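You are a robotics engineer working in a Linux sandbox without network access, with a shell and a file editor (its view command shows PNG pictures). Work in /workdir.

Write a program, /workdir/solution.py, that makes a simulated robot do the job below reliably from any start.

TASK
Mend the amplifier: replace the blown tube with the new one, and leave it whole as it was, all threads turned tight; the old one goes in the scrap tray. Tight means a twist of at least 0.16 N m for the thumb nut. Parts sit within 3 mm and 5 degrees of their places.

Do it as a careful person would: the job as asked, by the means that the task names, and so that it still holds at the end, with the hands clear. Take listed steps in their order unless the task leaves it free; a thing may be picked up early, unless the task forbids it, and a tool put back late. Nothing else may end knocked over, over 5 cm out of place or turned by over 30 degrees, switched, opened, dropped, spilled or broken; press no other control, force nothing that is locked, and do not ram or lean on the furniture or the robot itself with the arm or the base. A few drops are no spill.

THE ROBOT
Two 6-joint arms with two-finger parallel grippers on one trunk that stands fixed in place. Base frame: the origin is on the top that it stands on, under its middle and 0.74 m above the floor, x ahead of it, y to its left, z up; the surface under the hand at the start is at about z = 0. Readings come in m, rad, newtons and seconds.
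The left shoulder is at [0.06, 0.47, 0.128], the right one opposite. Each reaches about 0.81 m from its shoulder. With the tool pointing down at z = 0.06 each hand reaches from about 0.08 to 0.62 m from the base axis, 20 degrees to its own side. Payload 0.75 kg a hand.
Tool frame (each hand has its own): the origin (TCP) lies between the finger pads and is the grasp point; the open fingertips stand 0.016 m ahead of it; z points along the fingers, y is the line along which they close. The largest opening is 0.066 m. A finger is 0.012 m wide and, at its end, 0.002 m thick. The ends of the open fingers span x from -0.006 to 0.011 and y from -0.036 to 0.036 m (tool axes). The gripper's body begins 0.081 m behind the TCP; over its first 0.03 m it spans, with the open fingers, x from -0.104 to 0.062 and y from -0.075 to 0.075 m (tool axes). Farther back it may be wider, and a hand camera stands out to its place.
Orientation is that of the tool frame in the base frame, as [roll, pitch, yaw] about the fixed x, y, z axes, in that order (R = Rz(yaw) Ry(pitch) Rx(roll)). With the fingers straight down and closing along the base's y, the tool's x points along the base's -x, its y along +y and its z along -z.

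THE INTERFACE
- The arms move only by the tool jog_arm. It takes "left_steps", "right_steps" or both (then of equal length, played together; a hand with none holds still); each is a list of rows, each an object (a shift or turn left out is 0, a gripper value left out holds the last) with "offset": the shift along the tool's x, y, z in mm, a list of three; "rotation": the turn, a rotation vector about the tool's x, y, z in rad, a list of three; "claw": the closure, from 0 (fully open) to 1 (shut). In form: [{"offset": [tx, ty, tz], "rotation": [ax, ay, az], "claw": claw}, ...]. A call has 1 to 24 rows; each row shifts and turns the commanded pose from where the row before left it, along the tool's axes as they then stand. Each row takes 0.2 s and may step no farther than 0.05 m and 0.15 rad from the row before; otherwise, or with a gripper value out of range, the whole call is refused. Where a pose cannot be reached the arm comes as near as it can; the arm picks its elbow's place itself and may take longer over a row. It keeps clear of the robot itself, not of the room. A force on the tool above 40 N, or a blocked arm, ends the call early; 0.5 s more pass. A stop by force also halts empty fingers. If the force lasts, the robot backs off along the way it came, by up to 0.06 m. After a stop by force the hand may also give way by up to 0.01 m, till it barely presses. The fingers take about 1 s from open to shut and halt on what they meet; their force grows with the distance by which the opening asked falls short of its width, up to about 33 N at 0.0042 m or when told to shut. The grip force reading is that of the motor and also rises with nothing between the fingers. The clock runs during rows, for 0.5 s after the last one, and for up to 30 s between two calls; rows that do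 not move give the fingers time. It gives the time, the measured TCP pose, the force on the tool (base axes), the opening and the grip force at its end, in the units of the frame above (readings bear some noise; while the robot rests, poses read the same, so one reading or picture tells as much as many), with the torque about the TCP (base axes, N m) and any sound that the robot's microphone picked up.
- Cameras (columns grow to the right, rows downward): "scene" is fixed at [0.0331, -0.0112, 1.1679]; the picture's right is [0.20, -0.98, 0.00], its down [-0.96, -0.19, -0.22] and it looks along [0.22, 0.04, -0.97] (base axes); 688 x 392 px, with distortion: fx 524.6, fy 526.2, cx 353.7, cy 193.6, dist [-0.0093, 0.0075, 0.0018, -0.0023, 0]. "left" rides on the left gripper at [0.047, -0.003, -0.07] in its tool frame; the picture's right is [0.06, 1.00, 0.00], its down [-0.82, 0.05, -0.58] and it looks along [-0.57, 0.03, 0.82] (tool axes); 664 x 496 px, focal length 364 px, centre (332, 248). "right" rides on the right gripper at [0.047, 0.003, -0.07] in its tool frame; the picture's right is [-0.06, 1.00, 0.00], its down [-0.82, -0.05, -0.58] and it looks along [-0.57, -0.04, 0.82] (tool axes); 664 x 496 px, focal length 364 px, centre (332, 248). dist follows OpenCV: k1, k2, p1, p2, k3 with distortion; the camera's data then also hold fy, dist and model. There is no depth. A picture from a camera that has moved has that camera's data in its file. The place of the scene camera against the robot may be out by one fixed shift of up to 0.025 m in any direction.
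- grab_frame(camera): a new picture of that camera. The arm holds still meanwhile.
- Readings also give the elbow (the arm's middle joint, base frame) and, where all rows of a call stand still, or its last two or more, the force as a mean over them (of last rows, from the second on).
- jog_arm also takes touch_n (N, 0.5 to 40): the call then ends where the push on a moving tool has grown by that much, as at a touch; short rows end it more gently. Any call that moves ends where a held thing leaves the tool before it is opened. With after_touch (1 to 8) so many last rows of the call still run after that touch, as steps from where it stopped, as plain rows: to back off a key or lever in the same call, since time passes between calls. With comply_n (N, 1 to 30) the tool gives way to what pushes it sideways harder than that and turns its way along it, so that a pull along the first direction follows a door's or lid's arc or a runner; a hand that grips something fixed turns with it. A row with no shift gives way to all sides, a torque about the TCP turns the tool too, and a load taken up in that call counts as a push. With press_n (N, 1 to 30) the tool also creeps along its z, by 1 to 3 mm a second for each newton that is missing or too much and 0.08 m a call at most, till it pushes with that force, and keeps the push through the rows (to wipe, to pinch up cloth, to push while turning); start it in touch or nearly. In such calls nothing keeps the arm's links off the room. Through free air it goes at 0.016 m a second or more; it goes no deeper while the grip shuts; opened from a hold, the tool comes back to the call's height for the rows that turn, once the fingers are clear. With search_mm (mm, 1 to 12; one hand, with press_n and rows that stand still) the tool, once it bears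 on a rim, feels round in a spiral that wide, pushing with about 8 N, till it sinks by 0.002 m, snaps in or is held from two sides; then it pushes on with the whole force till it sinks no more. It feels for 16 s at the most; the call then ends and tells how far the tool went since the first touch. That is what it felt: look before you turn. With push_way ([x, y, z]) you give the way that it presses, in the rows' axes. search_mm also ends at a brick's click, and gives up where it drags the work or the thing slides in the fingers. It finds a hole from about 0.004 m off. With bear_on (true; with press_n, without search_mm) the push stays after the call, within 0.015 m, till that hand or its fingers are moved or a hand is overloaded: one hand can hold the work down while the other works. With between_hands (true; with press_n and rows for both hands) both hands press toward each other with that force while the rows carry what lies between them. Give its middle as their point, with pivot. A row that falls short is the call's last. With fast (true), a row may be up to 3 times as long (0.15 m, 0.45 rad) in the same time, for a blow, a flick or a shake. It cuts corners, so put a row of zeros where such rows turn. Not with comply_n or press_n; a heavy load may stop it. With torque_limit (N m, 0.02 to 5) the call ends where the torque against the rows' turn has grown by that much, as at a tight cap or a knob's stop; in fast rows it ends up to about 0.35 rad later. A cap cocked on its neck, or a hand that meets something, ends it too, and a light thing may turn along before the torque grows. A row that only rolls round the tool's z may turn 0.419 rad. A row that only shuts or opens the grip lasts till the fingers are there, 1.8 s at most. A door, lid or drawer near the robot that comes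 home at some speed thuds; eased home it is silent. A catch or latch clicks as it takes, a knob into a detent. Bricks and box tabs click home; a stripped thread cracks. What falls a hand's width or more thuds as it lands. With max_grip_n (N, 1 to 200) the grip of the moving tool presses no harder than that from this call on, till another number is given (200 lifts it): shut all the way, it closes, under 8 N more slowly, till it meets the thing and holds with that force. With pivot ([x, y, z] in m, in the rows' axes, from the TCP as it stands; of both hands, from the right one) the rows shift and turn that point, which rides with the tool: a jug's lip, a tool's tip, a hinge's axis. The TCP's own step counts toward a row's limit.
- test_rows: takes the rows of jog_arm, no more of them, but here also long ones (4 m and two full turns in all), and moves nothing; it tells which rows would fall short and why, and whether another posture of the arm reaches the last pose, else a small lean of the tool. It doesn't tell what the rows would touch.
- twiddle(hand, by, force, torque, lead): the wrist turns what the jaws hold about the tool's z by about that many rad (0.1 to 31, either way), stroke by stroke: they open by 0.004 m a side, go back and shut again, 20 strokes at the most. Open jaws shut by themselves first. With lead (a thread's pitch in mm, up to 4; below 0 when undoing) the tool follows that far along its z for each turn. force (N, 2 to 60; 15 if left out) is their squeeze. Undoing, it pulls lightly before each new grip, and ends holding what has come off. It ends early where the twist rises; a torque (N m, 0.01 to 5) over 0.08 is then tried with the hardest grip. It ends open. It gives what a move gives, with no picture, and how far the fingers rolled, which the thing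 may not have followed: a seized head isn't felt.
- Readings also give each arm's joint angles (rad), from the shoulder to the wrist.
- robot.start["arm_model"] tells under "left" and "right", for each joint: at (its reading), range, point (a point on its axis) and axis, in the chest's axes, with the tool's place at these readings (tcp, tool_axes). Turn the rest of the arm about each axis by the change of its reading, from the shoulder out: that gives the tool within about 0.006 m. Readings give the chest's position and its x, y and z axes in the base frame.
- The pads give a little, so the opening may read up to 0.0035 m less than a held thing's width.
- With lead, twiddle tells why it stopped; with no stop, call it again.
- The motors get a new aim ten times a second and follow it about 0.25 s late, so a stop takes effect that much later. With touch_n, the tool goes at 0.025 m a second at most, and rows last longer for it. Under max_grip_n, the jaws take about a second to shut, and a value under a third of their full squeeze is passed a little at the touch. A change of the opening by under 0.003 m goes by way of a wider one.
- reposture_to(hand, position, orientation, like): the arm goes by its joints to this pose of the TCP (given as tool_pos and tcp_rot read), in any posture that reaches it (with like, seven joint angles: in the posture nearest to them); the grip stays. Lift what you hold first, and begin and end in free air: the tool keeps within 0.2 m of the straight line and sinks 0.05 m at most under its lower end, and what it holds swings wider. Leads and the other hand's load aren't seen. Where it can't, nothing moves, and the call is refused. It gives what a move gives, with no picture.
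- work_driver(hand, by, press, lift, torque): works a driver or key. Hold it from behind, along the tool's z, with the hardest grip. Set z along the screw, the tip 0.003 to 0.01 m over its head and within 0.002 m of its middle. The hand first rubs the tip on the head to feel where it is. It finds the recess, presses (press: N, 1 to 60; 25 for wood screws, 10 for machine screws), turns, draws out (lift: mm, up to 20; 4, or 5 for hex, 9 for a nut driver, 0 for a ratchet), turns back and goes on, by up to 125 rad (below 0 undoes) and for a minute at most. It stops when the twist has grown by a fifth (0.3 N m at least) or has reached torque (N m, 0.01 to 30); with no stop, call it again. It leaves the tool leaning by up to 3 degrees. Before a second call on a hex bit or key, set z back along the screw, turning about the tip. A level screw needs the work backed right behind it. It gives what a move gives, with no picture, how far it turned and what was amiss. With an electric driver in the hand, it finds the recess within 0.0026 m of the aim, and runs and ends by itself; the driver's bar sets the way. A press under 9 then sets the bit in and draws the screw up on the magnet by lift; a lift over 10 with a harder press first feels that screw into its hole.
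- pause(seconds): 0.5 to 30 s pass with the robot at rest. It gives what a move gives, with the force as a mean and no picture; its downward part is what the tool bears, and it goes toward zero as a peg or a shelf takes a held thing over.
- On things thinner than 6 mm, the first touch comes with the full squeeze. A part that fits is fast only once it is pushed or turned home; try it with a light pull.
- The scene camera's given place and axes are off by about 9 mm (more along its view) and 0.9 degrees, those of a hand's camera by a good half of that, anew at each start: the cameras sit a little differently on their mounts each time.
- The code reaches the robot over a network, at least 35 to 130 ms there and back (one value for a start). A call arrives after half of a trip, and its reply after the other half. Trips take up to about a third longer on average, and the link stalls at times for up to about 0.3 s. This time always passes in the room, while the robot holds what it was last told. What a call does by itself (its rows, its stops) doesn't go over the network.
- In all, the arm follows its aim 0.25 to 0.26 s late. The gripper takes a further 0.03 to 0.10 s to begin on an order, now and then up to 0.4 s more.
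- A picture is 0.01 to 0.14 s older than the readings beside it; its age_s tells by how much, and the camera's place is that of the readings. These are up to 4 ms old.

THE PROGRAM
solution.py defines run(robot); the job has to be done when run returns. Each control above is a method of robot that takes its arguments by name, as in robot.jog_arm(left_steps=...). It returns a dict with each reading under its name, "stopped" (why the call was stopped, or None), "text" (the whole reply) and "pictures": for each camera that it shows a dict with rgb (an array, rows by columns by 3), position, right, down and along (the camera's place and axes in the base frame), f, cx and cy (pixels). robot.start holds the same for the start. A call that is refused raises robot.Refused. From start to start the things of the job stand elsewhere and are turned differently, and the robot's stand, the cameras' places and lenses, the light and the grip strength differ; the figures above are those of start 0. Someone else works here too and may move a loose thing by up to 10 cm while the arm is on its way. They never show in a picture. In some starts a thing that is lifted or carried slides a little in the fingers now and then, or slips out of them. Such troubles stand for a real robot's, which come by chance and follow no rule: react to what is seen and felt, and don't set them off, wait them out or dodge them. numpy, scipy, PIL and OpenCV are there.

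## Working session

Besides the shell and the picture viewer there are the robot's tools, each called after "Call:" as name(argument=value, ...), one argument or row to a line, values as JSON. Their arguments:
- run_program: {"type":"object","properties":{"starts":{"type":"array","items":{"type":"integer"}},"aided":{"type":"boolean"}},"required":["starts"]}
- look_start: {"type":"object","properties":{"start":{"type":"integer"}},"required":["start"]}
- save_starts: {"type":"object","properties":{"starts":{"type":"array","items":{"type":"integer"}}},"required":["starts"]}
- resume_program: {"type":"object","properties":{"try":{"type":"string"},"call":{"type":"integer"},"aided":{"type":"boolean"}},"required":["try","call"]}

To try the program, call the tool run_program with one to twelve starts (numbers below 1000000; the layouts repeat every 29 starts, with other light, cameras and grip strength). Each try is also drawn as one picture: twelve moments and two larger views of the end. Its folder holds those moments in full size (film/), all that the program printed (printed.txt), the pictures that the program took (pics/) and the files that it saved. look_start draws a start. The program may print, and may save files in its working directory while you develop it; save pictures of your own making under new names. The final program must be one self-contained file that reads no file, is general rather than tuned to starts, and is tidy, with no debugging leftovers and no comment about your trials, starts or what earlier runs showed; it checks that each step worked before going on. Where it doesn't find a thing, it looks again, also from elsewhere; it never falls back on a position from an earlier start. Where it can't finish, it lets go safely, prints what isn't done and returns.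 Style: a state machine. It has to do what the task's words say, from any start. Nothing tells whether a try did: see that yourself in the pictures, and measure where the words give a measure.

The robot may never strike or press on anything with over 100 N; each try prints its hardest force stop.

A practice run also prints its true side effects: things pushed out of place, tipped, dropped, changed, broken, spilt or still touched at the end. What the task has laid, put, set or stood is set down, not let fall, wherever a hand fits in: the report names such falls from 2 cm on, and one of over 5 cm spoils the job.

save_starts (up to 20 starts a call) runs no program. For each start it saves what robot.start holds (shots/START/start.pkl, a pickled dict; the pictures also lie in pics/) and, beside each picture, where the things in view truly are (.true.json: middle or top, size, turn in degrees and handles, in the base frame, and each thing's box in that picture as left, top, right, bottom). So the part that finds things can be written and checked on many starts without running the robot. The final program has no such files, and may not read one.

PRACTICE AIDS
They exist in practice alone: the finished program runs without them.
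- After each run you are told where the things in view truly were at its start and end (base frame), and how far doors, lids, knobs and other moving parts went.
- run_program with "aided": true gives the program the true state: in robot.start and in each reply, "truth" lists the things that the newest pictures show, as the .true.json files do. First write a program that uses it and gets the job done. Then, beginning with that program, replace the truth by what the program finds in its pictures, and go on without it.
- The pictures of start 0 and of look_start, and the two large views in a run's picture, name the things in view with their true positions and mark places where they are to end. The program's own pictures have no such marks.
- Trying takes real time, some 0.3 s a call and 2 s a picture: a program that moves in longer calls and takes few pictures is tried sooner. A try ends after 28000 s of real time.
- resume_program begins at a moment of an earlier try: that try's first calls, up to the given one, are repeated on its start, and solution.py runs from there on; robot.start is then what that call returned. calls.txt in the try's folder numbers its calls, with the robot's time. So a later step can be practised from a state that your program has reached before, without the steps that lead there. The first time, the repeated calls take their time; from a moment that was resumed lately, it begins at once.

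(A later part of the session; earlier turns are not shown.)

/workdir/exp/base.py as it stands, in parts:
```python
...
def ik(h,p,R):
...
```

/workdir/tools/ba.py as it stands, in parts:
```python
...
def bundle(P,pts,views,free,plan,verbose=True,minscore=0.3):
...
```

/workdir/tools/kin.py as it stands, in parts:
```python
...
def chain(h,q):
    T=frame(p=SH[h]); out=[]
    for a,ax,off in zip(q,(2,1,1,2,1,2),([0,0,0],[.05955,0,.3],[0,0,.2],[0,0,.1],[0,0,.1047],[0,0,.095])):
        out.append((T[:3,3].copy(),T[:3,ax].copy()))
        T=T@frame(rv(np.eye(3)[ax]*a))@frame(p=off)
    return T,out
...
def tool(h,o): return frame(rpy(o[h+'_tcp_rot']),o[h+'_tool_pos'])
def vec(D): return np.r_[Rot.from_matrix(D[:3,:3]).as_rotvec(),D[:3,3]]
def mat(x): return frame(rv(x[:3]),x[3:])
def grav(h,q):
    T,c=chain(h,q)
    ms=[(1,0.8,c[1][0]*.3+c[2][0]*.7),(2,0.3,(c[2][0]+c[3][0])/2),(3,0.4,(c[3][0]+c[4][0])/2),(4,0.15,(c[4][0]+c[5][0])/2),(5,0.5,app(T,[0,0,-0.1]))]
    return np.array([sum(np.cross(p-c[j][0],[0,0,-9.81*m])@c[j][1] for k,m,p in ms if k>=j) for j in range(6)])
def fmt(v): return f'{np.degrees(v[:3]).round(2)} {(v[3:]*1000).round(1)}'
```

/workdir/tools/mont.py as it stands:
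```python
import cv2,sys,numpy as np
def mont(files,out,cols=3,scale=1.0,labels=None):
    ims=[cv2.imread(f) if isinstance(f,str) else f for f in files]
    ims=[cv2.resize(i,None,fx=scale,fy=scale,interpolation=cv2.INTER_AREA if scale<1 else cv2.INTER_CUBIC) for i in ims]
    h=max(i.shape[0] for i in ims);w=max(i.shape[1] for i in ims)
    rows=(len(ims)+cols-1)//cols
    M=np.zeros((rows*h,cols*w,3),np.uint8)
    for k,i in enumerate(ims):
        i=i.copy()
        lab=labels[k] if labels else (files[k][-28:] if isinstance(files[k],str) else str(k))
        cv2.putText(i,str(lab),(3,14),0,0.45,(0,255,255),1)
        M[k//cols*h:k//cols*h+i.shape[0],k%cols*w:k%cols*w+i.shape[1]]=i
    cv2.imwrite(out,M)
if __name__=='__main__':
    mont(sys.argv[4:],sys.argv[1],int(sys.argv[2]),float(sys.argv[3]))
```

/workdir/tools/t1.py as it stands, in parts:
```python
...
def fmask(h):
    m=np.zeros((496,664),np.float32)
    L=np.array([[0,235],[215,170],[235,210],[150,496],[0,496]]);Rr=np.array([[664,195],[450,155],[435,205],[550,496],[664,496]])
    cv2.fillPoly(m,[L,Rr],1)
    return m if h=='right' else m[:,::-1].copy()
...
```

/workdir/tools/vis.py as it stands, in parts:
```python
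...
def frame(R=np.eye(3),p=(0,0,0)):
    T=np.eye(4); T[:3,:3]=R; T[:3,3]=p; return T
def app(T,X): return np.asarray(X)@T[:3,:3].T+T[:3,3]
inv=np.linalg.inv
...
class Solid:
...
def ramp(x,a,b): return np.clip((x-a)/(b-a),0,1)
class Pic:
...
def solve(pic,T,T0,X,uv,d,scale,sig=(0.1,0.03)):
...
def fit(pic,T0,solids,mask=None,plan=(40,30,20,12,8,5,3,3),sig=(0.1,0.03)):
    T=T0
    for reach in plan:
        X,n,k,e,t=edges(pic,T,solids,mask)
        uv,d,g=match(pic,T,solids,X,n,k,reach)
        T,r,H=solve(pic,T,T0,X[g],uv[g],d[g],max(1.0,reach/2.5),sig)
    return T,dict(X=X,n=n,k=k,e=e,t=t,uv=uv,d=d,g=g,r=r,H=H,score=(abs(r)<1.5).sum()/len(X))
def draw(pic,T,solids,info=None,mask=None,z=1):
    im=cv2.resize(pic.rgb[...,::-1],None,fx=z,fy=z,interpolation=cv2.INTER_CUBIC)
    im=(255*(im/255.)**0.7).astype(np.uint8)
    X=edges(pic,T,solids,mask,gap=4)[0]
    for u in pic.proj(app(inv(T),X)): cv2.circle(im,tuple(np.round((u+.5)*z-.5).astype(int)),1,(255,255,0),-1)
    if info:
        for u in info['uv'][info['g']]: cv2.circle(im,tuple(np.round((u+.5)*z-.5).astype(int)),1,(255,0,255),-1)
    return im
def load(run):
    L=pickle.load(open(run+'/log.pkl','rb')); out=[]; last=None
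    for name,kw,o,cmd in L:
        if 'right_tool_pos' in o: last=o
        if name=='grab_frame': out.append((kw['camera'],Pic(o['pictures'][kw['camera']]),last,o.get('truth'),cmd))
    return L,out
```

View /workdir/view/a.png

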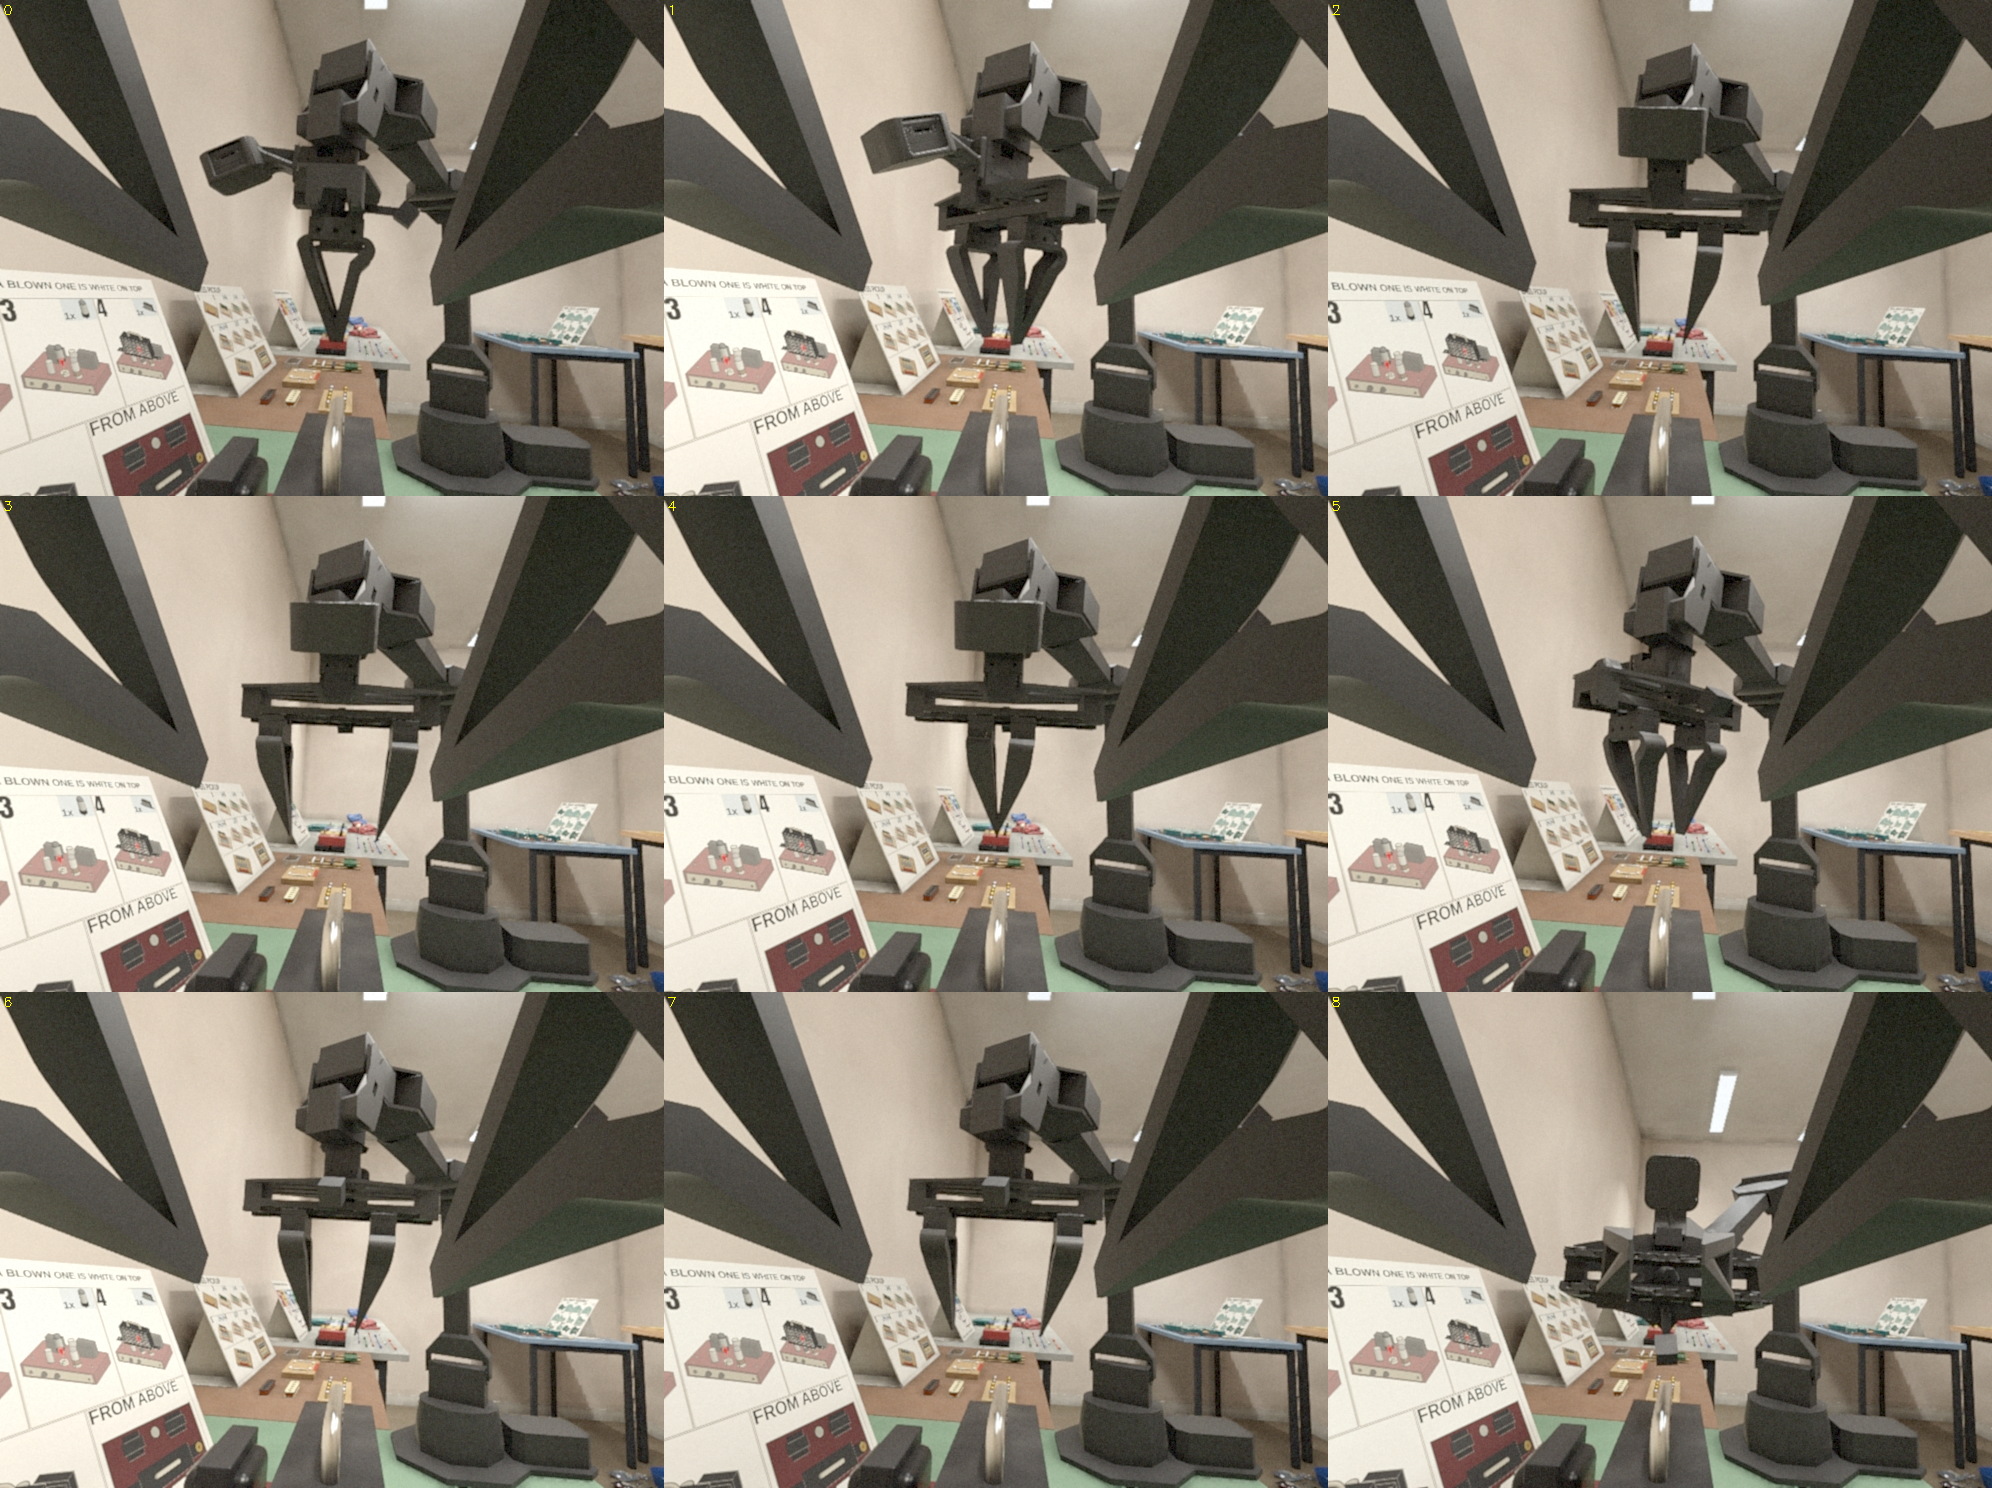

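```bash
cd /workdir
cat > tools/t5.py <<'E'
import sys; sys.path.insert(0,'tools')
from ba import *; from kin import *; from mont import mont; from t1 import fmask; import t2
from scipy.optimize import least_squares
np.set_printoptions(suppress=True,linewidth=170)
P=dict(t2.P,cy=88,nr=12.5,ax=86,aw=12.3,ay=-70,al=39.5,az=123.5,bx=86,bw=12.3,by=75,bl=30.5,bz=111.3,kx=90,ky=4,kr=13.2,kz=110,aW=26.7,aL=32,ar=9,bW=26.7,bL=24,br=9)
M=[Solid(p,c,r,n) for n,c,p,r in t2.pts(P)]
A=frame(p=[.247,-.08,0]); out={}
Xn={}
for h in('left','right'):
    Xs=[]
    for s in range(29):
        d=pickle.load(open(f'shots/{s}/start.pkl','rb')); Xs.append(inv(tool(h,d))@Pic(d['pictures'][h]).T)
    X=np.mean(Xs,0); X[:3,:3]=Rot.from_matrix(X[:3,:3]).as_matrix(); Xn[h]=X; print(h,X.round(4).tolist())
for s in (1,33,37):
  L,V=load(f'runs/004_start{s}')
  for h in('right','left'):
    W=[dict(pic=pic,o=o) for c,pic,o,tr,cmd in V if c==h][:-3]
    for v in W: v['q']=ik(h,v['pic'].T@inv(Xn[h])); v['g']=grav(h,v['q'])
    pred=lambda x,v:inv(A)@chain(h,v['q']+x[:6]+x[12:18]*v['g'])[0]@Xn[h]@mat(x[6:12])
    err=lambda x,v:vec(inv(v['T'])@pred(x,v))
    x=np.zeros(18)
    for it in range(3):
        for v in W:
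            v['T'],i=fit(v['pic'],pred(x,v),M,fmask(h),(40,30,20,12,8,5,3,3) if it<2 else (8,5,3,3),sig=(.03,.015)); v['score']=i['score']
            v['L']=np.linalg.cholesky(inv(inv(i['H'])/10+np.diag([.001]*3+[.0003]*3)**2)).T
        G=[v for v in W if v['score']>0.7]
        r=least_squares(lambda x:np.concatenate([v['L']@err(x,v) for v in G]+[x/np.array([.04]*6+[.007]*3+[.004,.004,.008]+[.003,.003,.005,.02,.02,.01])]),x,loss='soft_l1'); x=r.x
    C=inv(r.jac.T@r.jac); E=np.array([err(x,v) for v in G])
    tip=np.array([app(v['T']@inv(pred(x,v)),app(pred(x,v),[0,-.02,.2]))-app(pred(x,v),[0,-.02,.2]) for v in G])
    print(s,h,len(G),'cost %.1f'%r.cost,'off',np.degrees(x[:6]).round(2),'cam',fmt(x[6:12]),'sd',fmt(np.sqrt(np.diag(C))[6:12]),'comp',np.degrees(x[12:]).round(2),'res',fmt(E.std(0)),(tip.std(0)*1000).round(2))
    out[s,h]=(Xn[h]@mat(x[6:12]),C[6:12,6:12])
pickle.dump((Xn,out),open('view/mounts.pkl','wb'))
E
time python3 tools/t5.py
```

```text
left [[0.0602, -0.8165, -0.5742, 0.0473], [0.9982, 0.0493, 0.0346, -0.003], [0.0001, -0.5752, 0.818, -0.0691], [0.0, 0.0, 0.0, 1.0]]
right [[-0.0596, -0.8165, -0.5743, 0.0474], [0.9982, -0.0487, -0.0343, 0.0029], [-0.0, -0.5753, 0.8179, -0.069], [0.0, 0.0, 0.0, 1.0]]
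1 right 21 cost 28.1 off [-0.07  0.38 -0.61 -1.19  1.07  0.34] cam [-0.37  0.43  0.31] [-2.7  2.  -5.8] sd [0.04 0.34 0.48] [0.5 0.3 0.5] comp [ 0.   -0.02  0.16 -0.68 -0.25  0.  ] res [0.08 0.05 0.04] [0.4 0.5 0.3] [0.29 0.32 0.35]
1 left 7 cost 15.4 off [-0.52 -0.71 -0.07  0.06 -0.8  -1.66] cam [0.6  0.11 0.06] [-4.9 -2.3 -9.8] sd [0.07 0.24 0.34] [0.5 0.4 0.7] comp [ 0.    0.1   0.03  0.31 -0.11  0.  ] res [0.14 0.1  0.1 ] [0.4 1.  0.4] [0.19 0.54 0.35]
33 right 19 cost 104.8 off [-0.67 -3.34  2.2   4.57 -2.36  1.25] cam [0.52 0.21 0.21] [-1.5 -4.7 15.3] sd [0.05 0.27 0.39] [0.4 0.4 0.6] comp [-0.    0.19 -0.21  3.    1.02  0.  ] res [0.22 0.15 0.14] [1.  1.3 0.9] [0.8  0.84 0.76]
33 left 7 cost 4.6 off [ 0.66 -0.1  -0.22 -1.11  0.65  1.14] cam [-0.35 -0.16 -0.07] [ 0.7 -0.6 -2.1] sd [0.07 0.24 0.34] [0.4 0.3 0.5] comp [ 0.    0.    0.1  -0.24 -0.03  0.  ] res [0.06 0.03 0.03] [0.3 0.3 0.3] [0.2  0.14 0.3 ]
37 right 19 cost 83.1 off [ 1.45 -0.56  0.23 -1.01 -2.03 -1.78] cam [0.07 0.56 0.2 ] [-0.1 -2.9 -1.1] sd [0.05 0.31 0.43] [0.5 0.3 0.6] comp [ 0.    0.07 -0.02  1.17 -0.26  0.  ] res [0.13 0.13 0.08] [0.9 1.  0.9] [1.14 0.7  0.55]
37 left 7 cost 20.3 off [-0.45 -0.57  0.75 -0.2  -1.21 -1.01] cam [ 0.45 -0.04 -0.07] [ 0.1  5.1 -9.5] sd [0.07 0.23 0.33] [0.4 0.4 0.6] comp [-0.    0.06 -0.09 -0.06 -0.48  0.  ] res [0.33 0.28 0.14] [1.7 2.  0.6] [0.26 0.85 0.98]
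real	0m38.230s
user	0m36.036s
sys	0m1.449s
```

```bash
cd /workdir; cat > tools/t6.py <<'E'
import sys; sys.path.insert(0,'tools')
from ba import *; from kin import *; from mont import mont
import ba,vis
np.set_printoptions(suppress=True,linewidth=170)
Xn,mounts=pickle.load(open('view/mounts.pkl','rb'))
P=dict(xa=-1,xb=9,y0=0,y1=2,xc=-17,xd=24,y2=2,y3=20,zt=16,skew=0)
def pts(P,w):
    g=type('o',(),{k:v/1000 for k,v in P.items()})
    return [('f','finger',np.array([[x+s*g.skew,s*(w/2+y),z] for xs,ys,z in(((g.xa,g.xb),(g.y0,g.y1),g.zt),((g.xc,g.xd),(g.y2,g.y3),-.03)) for x in xs for y in ys]),0) for s in(1,-1)]
e0=vis.edges
def edges(pic,T,solids,mask=None,gap=4):
    r=e0(pic,T,solids,mask,gap); ok=(r[0][:,2]>-0.022)&((r[0][:,2]>-0.012)|(r[0][:,0]<0))
    return [a[ok] for a in r]
ba.edges=vis.edges=edges
def prep(p): p.maps['finger']=ramp(p.img.max(2),70,45); return p
views=[]
for s in (1,33,37):
  L,V=load(f'runs/004_start{s}')
  for h in('right','left'):
    W=[(pic,o) for c,pic,o,tr,cmd in V if c==h]
    for pic,o in W[-3:]: views.append(dict(pic=prep(pic),T=mounts[s,h][0],T0=mounts[s,h][0],mask=None,arg=o[h+'_width'],sig=(0.004,0.0006),s=s,h=h))
n=len(views)
bundle(P,pts,views,[k for k in P if k!='skew'],(25,20,15,12,8,6,4,3,3,3),minscore=0,verbose=False)
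bundle(P,pts,views,list(P),(3,3,3),minscore=0)
for v in views: print(v['s'],v['h'],v['arg'],round(v['info']['score'],2),fmt(vec(inv(v['T0'])@v['T'])))
mont([draw(v['pic'],v['T'],v['M'],v['info']) for v in views[6:9]],'view/a.png',3)
E=[]
for s in range(29):
    d=pickle.load(open(f'shots/{s}/start.pkl','rb'))
    for h in ('left','right'):
        M=[Solid(p,c,r,n) for n,c,p,r in pts(P,d[h+'_width'])]
        T,i=vis.fit(prep(Pic(d['pictures'][h])),Xn[h],M,None,(50,40,30,20,12,8,5,3,3),(0.007,0.008))
        if i['score']>.7: E.append(vec(inv(Xn[h])@T))
print(len(E),fmt(np.mean(E,0)),fmt(np.std(E,0)),fmt(np.abs(E).max(0)))
E
time python3 tools/t6.py
```

```text
xa=-0.29(±0.3), xb=9.42(±0.3), y0=-0.54, y1=1.09(±0.4), xc=-14.87(±0.4), xd=18.25(±0.5), y2=3.09, y3=21.02(±1.0), zt=14.61(±0.5)
3 score [0.65 0.89 0.93 0.98] med 0.248
3 score [0.65 0.89 0.93 0.98] med 0.245
3 score [0.65 0.89 0.93 0.98] med 0.245
xa=-0.25(±0.3), xb=9.45(±0.3), y0=-0.56, y1=1.08(±0.4), xc=-14.89(±0.4), xd=18.25(±0.5), y2=3.10, y3=21.01(±1.0), zt=14.55(±0.5), skew=0.00
1 right 0.033 0.69 [ 0.04 -0.02 -0.09] [-0.2 -0.1  0.4]
1 right 0.0 0.98 [ 0.09 -0.02 -0.05] [-0.  -0.4 -0.1]
1 right 0.0658 0.96 [ 0.06  0.01 -0.14] [ 0.  -0.2  0.3]
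1 left 0.033 0.89 [-0.04  0.11 -0.08] [0.5 0.2 0.6]
1 left 0.0 1.0 [ 0.01  0.12 -0.01] [ 0.5 -0.  -0. ]
1 left 0.0658 0.96 [-0.04  0.13 -0.14] [ 0.4  0.3 -0.5]
33 right 0.033 0.83 [-0.17  0.03  0.07] [ 0.1  0.9 -0.8]
33 right 0.0 0.93 [-0.11 -0.   -0.06] [-0.   0.7  0.1]
33 right 0.0655 0.41 [-0.09  0.15 -0.12] [ 0.9  0.3 -0.2]
33 left 0.033 0.92 [ 0.04  0.04 -0.13] [ 0.3 -0.2  0.6]
33 left 0.0 0.88 [0.07 0.06 0.01] [ 0.3 -0.4 -0. ]
33 left 0.066 0.91 [ 0.02  0.07 -0.15] [ 0.2 -0.1 -0.2]
37 right 0.0331 0.95 [-0.03 -0.1   0.07] [-0.5  0.2  0.4]
37 right 0.0 0.94 [ 0.01 -0.1  -0.01] [-0.5 -0.1  0. ]
37 right 0.0655 0.97 [-0.06 -0.14  0.06] [-0.4  0.3 -0.7]
37 left 0.0331 0.89 [0.07 0.01 0.03] [ 0.1 -0.3  0.5]
37 left 0.0 0.95 [0.11 0.02 0.03] [ 0.  -0.5 -0.1]
37 left 0.0661 1.0 [0.06 0.03 0.1 ] [ 0.  -0.3 -0.1]
58 [0.03 0.   0.07] [ 0.1  0.2 -1.7] [0.1  0.13 0.24] [3.1 2.8 6.2] [0.22 0.34 0.52] [ 8.3  6.9 13. ]
real	0m8.516s
user	0m7.266s
sys	0m1.191s
```

View /workdir/view/a.png

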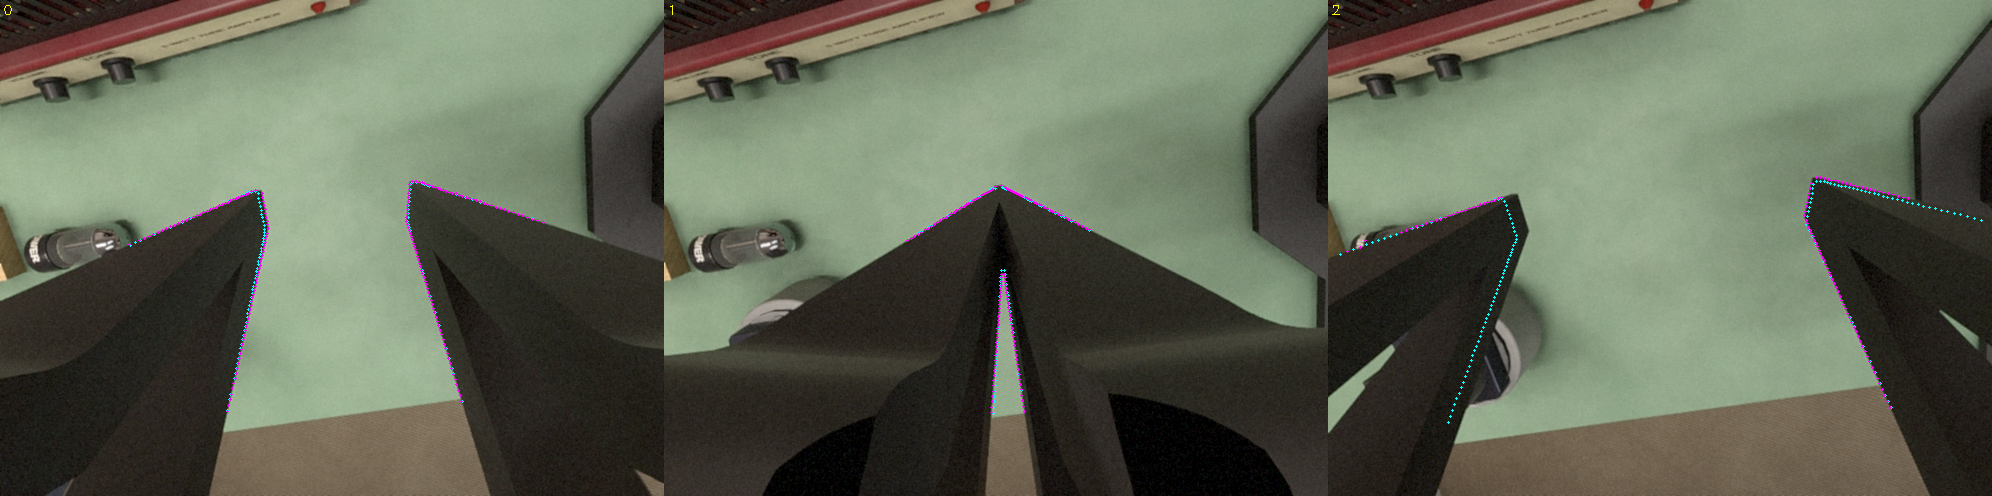

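```bash
cd /workdir; mkdir -p src; cat > src/10_geometry.py <<'E'
"""Replace the blown tube of the amplifier.

The job is a state machine (class Job, at the end).  Things are found by fitting outlines of
their known shapes to the pictures.  The same fits calibrate the arms' joints and the hand
cameras while the job runs, so poses below are true poses unless they are called readings.
"""
import itertools
import math

import cv2
import numpy as np
from numpy.linalg import inv, norm
from scipy.spatial import ConvexHull
from scipy.spatial.transform import Rotation

MM = 0.001
DEG = math.pi / 180
UP = np.array([0.0, 0.0, 1.0])


class Trouble(Exception):
    """A step did not work."""


# ---------------------------------------------------------------- geometry

def turn(vector):
    return cv2.Rodrigues(np.asarray(vector, float))[0]


def turn_of(matrix):
    return Rotation.from_matrix(matrix[:3, :3]).as_rotvec()


def frame(rotation=None, at=(0, 0, 0)):
    pose = np.eye(4)
    if rotation is not None:
        pose[:3, :3] = rotation
    pose[:3, 3] = at
    return pose


def step_pose(step):
    return frame(turn(step[:3]), step[3:])


def pose_step(pose):
    return np.r_[turn_of(pose), pose[:3, 3]]


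def flat_pose(x, y, yaw, z=0.0):
    return frame(turn(UP * yaw), (x, y, z))


def apply(pose, points):
    return np.asarray(points) @ pose[:3, :3].T + pose[:3, 3]


def shifted(pose, shift):
    return frame(pose[:3, :3], pose[:3, 3] + shift)


def raised(pose, height):
    return shifted(pose, UP * height)


def swung(pose, vector, centre):
    """The pose turned by a rotation vector about a point."""
    rotation = turn(vector)
    return frame(rotation, centre - rotation @ centre) @ pose


def unit(vectors):
    return vectors / np.maximum(norm(vectors, axis=-1, keepdims=True), 1e-12)


def wrap(angle):
    return (angle + math.pi) % (2 * math.pi) - math.pi


def bearing(vector):
    return math.atan2(vector[1], vector[0])


def level(angle):
    return np.array([math.cos(angle), math.sin(angle), 0.0])


def turn_between(a, b):
    """The shortest rotation vector that takes direction a to direction b."""
    axis = np.cross(a, b)
    return unit(axis) * math.atan2(norm(axis), np.dot(a, b))


def ramp(value, zero, one):
    return np.clip((value - zero) / (one - zero), 0, 1)


def hand_pose(at, heading, tilt=0.0):
    """Fingers down, the camera looking toward heading; tilt leans the fingers that way."""
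    return frame(turn(UP * heading) @ turn([0, -tilt, 0]) @ np.diag([-1.0, 1.0, -1.0]), at)


class Solid:
    """The convex hull of points, rounded by a radius.  Without a colour it only hides things."""

    def __init__(self, points, colour=None, radius=0.0):
        self.points, self.colour, self.radius = np.asarray(points, float), colour, radius
        hull = ConvexHull(self.points)
        faces = hull.equations
        face, corner = np.nonzero(hull.neighbors > np.arange(len(faces))[:, None])
        other = hull.neighbors[face, corner]
        sharp = (faces[face, :3] * faces[other, :3]).sum(1) < 0.99999
        self.edges = np.c_[hull.simplices[face, corner - 1], hull.simplices[face, corner - 2]][sharp]
        self.sides = faces[np.c_[face, other][sharp]]
        self.planes = np.unique(faces.round(7), axis=0)

    def outline(self, eye, gap):
        """Points of the outline seen from eye, gap rad apart, and their outward normals."""
        facing = self.sides[..., :3] @ eye + self.sides[..., 3] > 0
        a, b = self.points[self.edges[facing[:, 0] != facing[:, 1]].T]
        normal = unit(np.cross(a - eye, b - eye))
        normal *= -np.sign(normal @ (self.points.mean(0) - eye))[:, None]
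        count = np.maximum(1, np.round(norm(unit(a - eye) - unit(b - eye), axis=1) / gap)).astype(int)
        edge = np.repeat(np.arange(len(a)), count)
        share = (np.arange(len(edge)) - (np.cumsum(count) - count)[edge] + 0.5) / count[edge]
        return a[edge] + (b - a)[edge] * share[:, None] + normal[edge] * self.radius, normal[edge]

    def blocks(self, eye, points, length=1.0):
        """Which rays from eye through the points meet the solid, up to length times as far."""
        slope = (points - eye) @ self.planes[:, :3].T
        room = self.radius - self.planes[:, :3] @ eye - self.planes[:, 3]
        cut = room / np.where(abs(slope) < 1e-12, 1e-12, slope)
        enter = np.where(slope < 0, cut, 0).max(1, initial=0)
        leave = np.where(slope >= 0, cut, length).min(1, initial=length)
        return enter < leave

    def distance(self, points):
        """A lower bound of the points' distances, below zero inside."""
        return (points @ self.planes[:, :3].T + self.planes[:, 3]).max(-1) - self.radius


def box(xs, ys, zs, colour=None, radius=0.0):
    """A box from its ranges in mm."""
    ranges = [(low + radius, high - radius) for low, high in (xs, ys, zs)]
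    return Solid(np.array(list(itertools.product(*ranges))) * MM, colour, radius * MM)


def lathe(profile, colour=None, at=(0, 0), sides=20):
    """An upright round solid from (radius, height) pairs in mm."""
    ring = np.array([level(a) for a in np.arange(sides) * 2 * math.pi / sides]) / math.cos(math.pi / sides)
    return Solid(np.vstack([ring * r + [*at, z] for r, z in profile]) * MM, colour)


def placed(solids, pose, coloured=False):
    return [Solid(apply(pose, s.points), s.colour if coloured else None, s.radius) for s in solids]


E
cat > src/20_shapes.py <<'E'
# ---------------------------------------------------------------- shapes
# The amplifier's frame: on the table under the middle socket, x toward the transformers.

CHASSIS = [
    box((-40, 120), (-150, 150), (8, 58), 'red', 4),
    box((73.7, 98.3), (-109.5, -30.5), (58, 123.5), 'dark'),
    box((73.7, 98.3), (44.5, 105.5), (58, 111.3), 'dark'),
    box((58, 114), (-104, -36), (58, 118)),
    box((58, 114), (49, 101), (58, 106)),
    lathe([(13.2, 109.7), (13.2, 110)], 'light', (90, 4)),
    lathe([(13.2, 58), (9, 100)], None, (90, 4)),
    box((-41, -40), (-143, 143), (0, 49)),
    box((-53, -40), (10, 85), (22, 44)),
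]
CAGE = [
    box((-29, 29), (-88, 88), (58, 156), 'dark'),
    box((-16, 16), (-140, 140), (58, 60), 'dark'),
    box((-6, 6), (-52, 52), (156, 189)),
]
NUT = [lathe([(12.5, 12), (12.5, 15)], 'brass')]
DECK = 58 * MM
NUT_SEAT = 60 * MM
STUD_Y = 126 * MM


def finger_solids(width, colour='black'):
    """The fingers' tapered ends in the tool frame."""
    layers = (((-0.3, 9.4), (-0.55, 1.1), 14.6), ((-14.9, 18.3), (3.1, 21.0), -30.0))
    points = np.array([[x, y, z] for xs, ys, z in layers for x in xs for y in ys]) * MM + [0, width / 2, 0]
    return [Solid(points * [1, side, 1], colour) for side in (1, -1)]


E
cat > src/30_vision.py <<'E'
# ---------------------------------------------------------------- vision

def sample(image, pixels):
    pixels = pixels.astype(np.float32)
    return cv2.remap(image, pixels[..., 0], pixels[..., 1], cv2.INTER_LINEAR, borderMode=cv2.BORDER_REPLICATE)


class View:
    """A picture, its colour classes (0 to 1 a pixel) and its camera."""

    def __init__(self, picture):
        rgb, self.focal = np.ascontiguousarray(picture['rgb']), picture['f']
        self.centre = np.array([picture['cx'], picture['cy']]) - 0.5
        self.size = np.array(rgb.shape[1::-1])
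        if 'dist' in picture:
            lens = np.array([[self.focal, 0, self.centre[0]], [0, picture['fy'], self.centre[1]], [0, 0, 1]])
            plain = lens.copy()
            plain[1, 1] = self.focal
            rgb = cv2.undistort(rgb, lens, np.array(picture['dist'], float), None, plain)
        axes = np.c_[picture['right'], picture['down'], picture['along']]
        self.pose = frame(Rotation.from_matrix(axes).as_matrix(), picture['position'])
        self.image = cv2.GaussianBlur(rgb.astype(np.float32), (0, 0), 0.8)
        self.hidden = np.zeros(rgb.shape[:2], np.float32)
        self.maps = self.classify()

    def classify(self):
        r, g, b = np.moveaxis(self.image + 6, 2, 0)
        warm, gold, value = np.log(r / g), np.log(g / b), self.image.max(2)
        green = ramp(-warm, 0.08, 0.18) * ramp(value, 25, 45)
        red = ramp(warm, 0.25, 0.48) * ramp(gold, 0.45, 0.25)
        yellow = ramp(gold, 0.4, 0.7) * ramp(warm, -0.1, 0) * ramp(warm, 0.65, 0.5)
        grey = np.clip(1 - green - red - yellow, 0, 1)
        return dict(green=green, red=red, yellow=yellow, black=ramp(value, 70, 45),
                    dark=grey * ramp(value, 125, 95), light=grey * ramp(value, 95, 125),
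                    brass=np.maximum(yellow, ramp(r, 205, 235)), thing=1 - green)

    def pixels(self, points):
        """Pixels of points that are given in the camera's frame."""
        return points[..., :2] / np.maximum(points[..., 2:], 1e-3) * self.focal + self.centre

    def project(self, points):
        return self.pixels(apply(inv(self.pose), points))

    def shows(self, pixels, margin=4):
        inside = ((pixels > margin) & (pixels < self.size - 1 - margin)).all(-1)
        column, row = np.moveaxis(np.clip(pixels, 0, self.size - 1).astype(int), -1, 0)
        return inside & (self.hidden[row, column] < 0.5)

    def on_plane(self, pixel, height):
        ray = self.pose[:3, :3] @ np.r_[(pixel - self.centre) / self.focal, 1]
        return self.pose[:3, 3] + ray * (height - self.pose[2, 3]) / min(ray[2], -1e-3)

    def hide(self, solids, pose, margin=5):
        """Rule out the part of the picture that these solids cover."""
        for solid in solids:
            hull = cv2.convexHull(self.project(apply(pose, solid.points)).clip(-9000, 9000).astype(np.int32))
            cv2.fillConvexPoly(self.hidden, hull, 1)
            cv2.polylines(self.hidden, [hull], True, 1, 2 * margin)

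    def outline(self, camera, solids, keep=None, gap=6):
        """Visible outline points, normals and colours; camera is the pose in the solids' frame."""
        eye = camera[:3, 3]
        parts = [(*s.outline(eye, gap / self.focal), k) for k, s in enumerate(solids) if s.colour]
        points, normals = (np.vstack([part[i] for part in parts]) for i in (0, 1))
        owner = np.concatenate([np.full(len(part[0]), part[2]) for part in parts])
        colours = np.array([s.colour or '' for s in solids])[owner]
        seen = apply(inv(camera), points)
        good = (seen[:, 2] > 0.01) & self.shows(self.pixels(seen))
        if keep:
            good &= keep(points)
        aside = normals * seen[:, 2:] * 3 / self.focal
        near = eye + (points - eye) * 0.985
        for k, solid in enumerate(solids):
            i = np.flatnonzero(good & (owner != k))
            alike = (colours[i] == solid.colour) | (solid.colour is None)
            good[i] = ~(solid.blocks(eye, near[i] - aside[i]) | solid.blocks(eye, near[i] + aside[i])
                        | alike & solid.blocks(eye, points[i] + aside[i], 9))
        return points[good], normals[good], colours[good]

    def classes_at(self, pixels, colours):
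        """Each row of pixels looked up in the map of that row's colour."""
        found = np.zeros(pixels.shape[:2], np.float32)
        for colour in set(colours):
            found[colours == colour] = sample(self.maps[colour], pixels[colours == colour])
        return found

    def find_edges(self, pixels, ways, colours, reach):
        """How far along ways each colour ends, in pixels, and whether it does so within reach."""
        half = 4
        steps = np.arange(-reach - half, reach + half + 1.0)
        classes = self.classes_at(pixels[:, None] + ways[:, None] * steps[:, None], colours)
        kernel = np.r_[np.ones(half), 0, -np.ones(half)].astype(np.float32) / half
        drop, steps = cv2.filter2D(classes, -1, kernel[None])[:, half:-half], steps[half:-half]
        best = (drop - 0.25 * abs(steps) / reach).argmax(1)
        offset, across = steps[best], ways[:, None, ::-1] * [1, -1]
        for _ in range(2):
            line = pixels[:, None] + ways[:, None] * (offset[:, None] + np.arange(-3, 3.1, 0.5))[..., None]
            shades = sum(sample(self.image, line + across * a) for a in (-1.5, 0, 1.5)) / 3
            outer = shades[:, -2:].mean(1, keepdims=True)
            change = shades[:, :2].mean(1, keepdims=True) - outer
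            contrast = (change ** 2).sum(2) + 1e-6
            offset = offset + 6.5 * ((((shades - outer) * change).sum(2) / contrast).clip(0, 1).mean(1) - 0.5)
        return offset, (drop[np.arange(len(best)), best] > 0.45) & (contrast[:, 0] > 15 ** 2)


class Fit:
    """Fits unknowns x (prior: zero mean, covariance cov) so that outlines meet the pictures' edges.

    camera(view, x) is the camera's pose in the frame of the solids.  The results are x, cov,
    count (outline points that lie on an edge) and score (their share).
    """

    def __init__(self, views, solids, camera, cov, keep=None, tries=3):
        self.views, self.solids, self.camera, self.keep = views, solids, camera, keep
        values, vectors = np.linalg.eigh(cov)
        self.root = vectors * np.sqrt(values.clip(0))
        results = [self.refine(start) for start in self.starts(tries)]
        self.score, self.count, white, information = max(results, key=lambda r: r[0] - 0.002 * r[2] @ r[2])
        self.x, self.cov = self.root @ white, self.root @ inv(information) @ self.root.T

    def linearise(self, view, white):
        """Outline pixels, their normals and colours, and how they move with the whitened unknowns."""
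        x = self.root @ white
        camera = self.camera(view, x)
        back = inv(camera)
        moves = np.array([back @ self.camera(view, x + 1e-5 * e) for e in np.eye(len(x))])
        moves = np.c_[moves[:, 2, 1], moves[:, 0, 2], moves[:, 1, 0], moves[:, :3, 3]].T / 1e-5 @ self.root
        points, normals, colours = view.outline(camera, self.solids, self.keep)
        seen = apply(back, points)
        flow = -np.cross(moves[:3].T, seen[:, None]) - moves[3:].T
        depth = seen[:, None, 2:]
        flow = (flow[..., :2] - flow[..., 2:] * seen[:, None, :2] / depth) * view.focal / depth
        return view.pixels(seen), unit((normals @ camera[:3, :3])[:, :2]), colours, flow

    def starts(self, tries):
        """The most promising of many draws from the prior."""
        draws = np.random.default_rng(0).normal(0, 1.2, (2500, self.root.shape[1]))
        draws[0] = 0
        merit, widest = -0.002 * (draws ** 2).sum(1) * 6 / draws.shape[1], 0.0
        for view in self.views:
            pixels, ways, colours, flow = self.linearise(view, draws[0])
            if len(pixels):
                spread = math.sqrt((flow ** 2).sum((1, 2)).mean() / 2)
                widest = max(widest, spread)
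                moved = pixels[:, None] + np.einsum('kn,pnc->pkc', draws, flow, optimize=True)
                for band in (2, np.clip(spread / 3, 3, 9)):
                    aside = ways[:, None] * band
                    drop = view.classes_at(moved - aside, colours) - view.classes_at(moved + aside, colours)
                    merit += drop.mean(0) / len(self.views)
        return draws[:1] if widest < 2 else draws[np.argsort(-merit)[:tries]]

    def refine(self, white):
        for reach in (10, 7, 4, 3, 3):
            offsets, slopes, total = [np.zeros(0)], [np.zeros((0, len(white)))], 0
            for view in self.views:
                pixels, ways, colours, flow = self.linearise(view, white)
                total += len(pixels)
                if len(pixels):
                    offset, found = view.find_edges(pixels, ways, colours, reach)
                    offsets.append(offset[found])
                    slopes.append((flow * ways[:, None]).sum(2)[found])
            misses, slopes = np.concatenate(offsets), np.vstack(slopes)
            scale = max(1.0, reach / 2.5)
            for _ in range(4):
                weight = 0.5 / (1 + (misses / scale) ** 2) ** 2 / scale ** 2
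                information = slopes.T @ (slopes * weight[:, None]) + np.eye(len(white))
                change = np.linalg.solve(information, slopes.T @ (weight * misses) - white)
                white, misses = white + change, misses - slopes @ change
        count = int((abs(misses) < 1.5).sum())
        return count / max(total, 10), count, white, information


def fit_thing(views, solids, guess, turns, shifts, **options):
    """Fit a thing's pose; turns (degrees) and shifts (mm) are the guess's spreads in its own axes."""
    spread = np.r_[np.multiply(turns, DEG), np.multiply(shifts, MM)]
    fit = Fit(views, solids, lambda view, x: inv(guess @ step_pose(x)) @ view.pose, np.diag(spread ** 2), **options)
    fit.pose = guess @ step_pose(fit.x)
    return fit


def blobs(mask, least):
    """(area, middle) of the mask's patches, the largest first."""
    _, _, stats, middles = cv2.connectedComponentsWithStats(mask.astype(np.uint8))
    order = np.argsort(-stats[1:, 4]) + 1
    return [(stats[k, 4], middles[k]) for k in order if stats[k, 4] >= least]


def find_amplifier(view):
    """The amplifier's rough pose from one picture, or None."""
    red = cv2.morphologyEx((view.maps['red'] > 0.7).astype(np.uint8), cv2.MORPH_CLOSE, np.ones((15, 15)))
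    grid = np.stack(np.meshgrid(*[np.arange(-36, 37, 2.0)] * 2), -1).reshape(-1, 2)
    solids, guesses = CHASSIS + CAGE, []
    for _, middle in blobs(red, 150)[:4]:
        for yaw in np.arange(0, 360, 10) * DEG:
            def pose_at(pixel):
                return flat_pose(*(view.on_plane(pixel, DECK) - 0.04 * level(yaw))[:2], yaw)
            camera = inv(pose_at(middle)) @ view.pose
            points, normals, colours = view.outline(camera, solids, gap=4)
            if len(points) > 20:
                moved = view.pixels(apply(inv(camera), points))[:, None] + grid
                aside = 2.5 * unit((normals @ camera[:3, :3])[:, None, :2])
                merit = (view.classes_at(moved - aside, colours) - view.classes_at(moved + aside, colours)).mean(0)
                guesses.append((merit.max(), pose_at(middle + grid[merit.argmax()])))
    guesses.sort(key=lambda guess: -guess[0])
    fits = [fit_thing([view], solids, pose, (0.5, 0.5, 5), (12, 12, 3), tries=1) for _, pose in guesses[:5]]
    best = max(fits, key=lambda fit: fit.count, default=None)
    return best if best and best.score > 0.45 else None


E
cat > tools/t7.py <<'E'
import pickle,json,time,glob
exec(''.join(open(f).read() for f in sorted(glob.glob('src/[123]*.py'))))
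for s in range(29):
    d=pickle.load(open(f'shots/{s}/start.pkl','rb'))
    c=[x for x in json.load(open(f'shots/{s}/pics/000_scene.true.json'))['things'] if x['name']=='tube cage'][0]['centre']
    t=time.time(); f=find_amplifier(View(d['pictures']['scene']))
    print(s,f and (round(f.score,2),f.count,((f.pose[:2,3]-c[:2])*1000).round().tolist(),round(bearing(f.pose[:3,0])/DEG,1)),round(time.time()-t,1),end=' | ')
E
python3 tools/t7.py
```

```text
0 (0.73, 88, [-22.0, -18.0], -0.5) 1.1 | 1 (0.86, 101, [-1.0, -26.0], 0.2) 1.4 | 2 (0.59, 60, [-7.0, 2.0], -0.9) 0.7 | 3 (0.78, 83, [-4.0, -2.0], 0.6) 1.4 | 4 (0.66, 46, [3.0, 12.0], 0.4) 0.9 | 5 (0.74, 87, [-7.0, 2.0], 0.3) 1.1 | 6 (0.74, 59, [12.0, -8.0], 0.0) 0.8 | 7 (0.73, 83, [-4.0, 17.0], -0.7) 1.2 | 8 (0.73, 64, [4.0, -10.0], -0.6) 1.0 | 9 (0.56, 55, [-35.0, -2.0], 0.7) 1.0 | 10 (0.72, 57, [0.0, -11.0], -1.3) 0.8 | 11 None 0.8 | 12 (0.79, 69, [-2.0, 13.0], 0.1) 0.9 | 13 (0.76, 79, [-14.0, 6.0], -0.5) 0.9 | 14 (0.78, 70, [1.0, 16.0], -0.6) 1.0 | 15 (0.76, 68, [13.0, -0.0], 0.6) 0.9 | 16 (0.91, 71, [-3.0, 3.0], -0.2) 0.9 | 17 None 0.8 | 18 (0.85, 71, [-5.0, 3.0], 0.4) 0.7 | 19 (0.79, 86, [12.0, 17.0], -0.3) 1.1 | 20 (0.87, 92, [13.0, 6.0], 0.5) 0.7 | 21 (0.83, 93, [10.0, 10.0], 0.8) 1.4 | 22 None 1.0 | 23 None 0.9 | 24 None 0.8 | 25 (0.75, 89, [1.0, -6.0], 0.4) 1.6 | 26 (0.76, 92, [-1.0, -19.0], -0.0) 1.6 | 27 (0.68, 80, [-9.0, -12.0], 0.2) 1.5 | 28 (0.64, 54, [-26.0, -13.0], -0.9) 0.7 | 
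```

```bash
cd /workdir; cat > tools/t8.py <<'E'
import pickle,json,time,glob,sys; sys.path.insert(0,'tools')
exec(''.join(open(f).read() for f in sorted(glob.glob('src/[123]*.py'))))
rows=[]
for s in range(29):
    d=pickle.load(open(f'shots/{s}/start.pkl','rb'))
    for c in ('scene','right'):
        v=View(d['pictures'][c]); r,g,b=np.moveaxis(v.image+6,2,0); w,go=np.log(r/g),np.log(g/b); val=v.image.max(2)
        row=[]
        for m in ((w<-0.03)&(val>50),(w-1.5*go>0.5)&(val>40),(go>0.9)&(w<.5)):
            row+=[np.median(a[m]) if m.sum()>50 else np.nan for a in (w,go,val)]
        rows.append(row)
np.set_printoptions(suppress=True,linewidth=150)
for k in (0,1): print(np.nanpercentile(rows[k::2],[0,10,50,90,100],axis=0).round(2))
E
python3 tools/t8.py
```

```text
[[ -0.3    0.17 112.07   0.67  -0.07  58.89   0.16   1.01 133.92]
 [ -0.27   0.22 117.95   0.71  -0.01  70.62   0.19   1.05 138.64]
 [ -0.2    0.24 138.4    0.83   0.02  87.57   0.24   1.12 161.8 ]
 [ -0.16   0.31 168.6    0.94   0.09 109.21   0.29   1.27 214.16]
 [ -0.14   0.35 179.01   1.     0.13 118.13   0.31   1.37 225.42]]
[[ -0.28   0.19 106.05   0.59  -0.05  56.38   0.16   1.07  83.82]
 [ -0.25   0.22 112.86   0.64  -0.    68.83   0.2    1.09  97.67]
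 [ -0.21   0.26 128.44   0.71   0.03  81.68   0.24   1.17 153.41]
 [ -0.17   0.3  145.84   0.77   0.08  97.32   0.26   1.29 195.55]
 [ -0.12   0.41 153.84   0.87   0.17 119.27   0.27   1.39 241.81]]
```

```bash
cd /workdir; python3 - <<'E'
import re
s=open('src/30_vision.py').read()
a=s.index("    def classify(self):"); b=s.index("    def pixels(self")
s=s[:a]+'''    def hues(self):
        r, g, b = np.moveaxis(self.image + 6, 2, 0)
        return np.log(r / g), np.log(g / b), self.image.max(2)

    def balance(self):
        """Even out colour cast and brightness by the green table."""
        warm, gold, value = self.hues()
        table = self.image[(warm < 0) & (gold - warm > 0.3) & (value > 60)]
        if len(table) > 0.01 * value.size:
            self.image *= (TABLE_RGB / np.percentile(table, 70, axis=0)).clip(0.7, 1.4).astype(np.float32)

    def classify(self):
        glare = ramp(self.image[..., 0], 215, 240)
        self.balance()
        warm, gold, value = self.hues()
        green = ramp(gold - warm, 0.17, 0.33) * ramp(warm, -0.02, -0.1) * ramp(value, 22, 40)
        red = ramp(warm - gold, 0.1, 0.32) * ramp(gold, 0.4, 0.22)
        yellow = ramp(gold, 0.4, 0.7) * ramp(warm, -0.1, 0) * ramp(warm, 0.65, 0.5)
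        grey = np.clip(1 - green - red - yellow, 0, 1)
        return dict(green=green, red=red, yellow=yellow, thing=1 - green, black=ramp(value, 70, 45),
                    dark=grey * ramp(value, 125, 95), light=grey * ramp(value, 95, 125),
                    brass=np.maximum(yellow, glare), crimson=ramp(warm - 1.5 * gold, 0.3, 0.6))

'''+s[b:]
s=s.replace("(view.maps['red'] > 0.7)","(view.maps['crimson'] > 0.6)")
open('src/30_vision.py','w').write(s)
s=open('src/20_shapes.py').read()
s=s.replace("CHASSIS = [","TABLE_RGB = np.array([116, 145, 112])\nCHASSIS = [")
open('src/20_shapes.py','w').write(s)
E
python3 tools/t7.py
```

```text
0 (0.72, 87, [-22.0, -18.0], -0.5) 0.8 | 1 (0.89, 104, [-0.0, -26.0], 0.2) 1.2 | 2 (0.55, 56, [-7.0, 2.0], -1.0) 0.7 | 3 (0.75, 80, [-4.0, -3.0], 0.9) 1.4 | 4 (0.71, 49, [4.0, 11.0], 0.6) 0.9 | 5 (0.64, 75, [-7.0, 2.0], 0.3) 0.7 | 6 (0.71, 57, [12.0, -8.0], -0.1) 0.8 | 7 (0.76, 86, [-5.0, 17.0], -0.9) 0.8 | 8 (0.72, 63, [4.0, -10.0], -0.6) 1.0 | 9 None 0.7 | 10 (0.72, 57, [1.0, -12.0], -1.4) 0.7 | 11 None 0.8 | 12 (0.76, 66, [-2.0, 13.0], -0.0) 0.7 | 13 (0.7, 73, [-14.0, 5.0], -0.5) 0.8 | 14 (0.79, 70, [2.0, 15.0], -0.2) 0.8 | 15 (0.69, 61, [14.0, -0.0], 0.7) 0.7 | 16 (0.87, 68, [-3.0, 2.0], -0.4) 0.6 | 17 None 0.8 | 18 (0.76, 64, [-5.0, 3.0], 0.4) 0.4 | 19 (0.83, 90, [12.0, 17.0], -0.3) 0.8 | 20 (0.86, 91, [13.0, 5.0], 0.6) 0.5 | 21 (0.8, 90, [10.0, 10.0], 0.7) 0.8 | 22 (0.58, 7, [154.0, -1525.0], 179.4) 0.7 | 23 (0.52, 38, [-11.0, 16.0], 1.4) 0.5 | 24 None 0.8 | 25 (0.71, 84, [2.0, -6.0], 0.4) 1.4 | 26 (0.74, 90, [-1.0, -19.0], -0.0) 1.4 | 27 (0.64, 75, [-9.0, -12.0], 0.1) 1.5 | 28 (0.61, 50, [-28.0, -15.0], -1.3) 0.7 | 
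```

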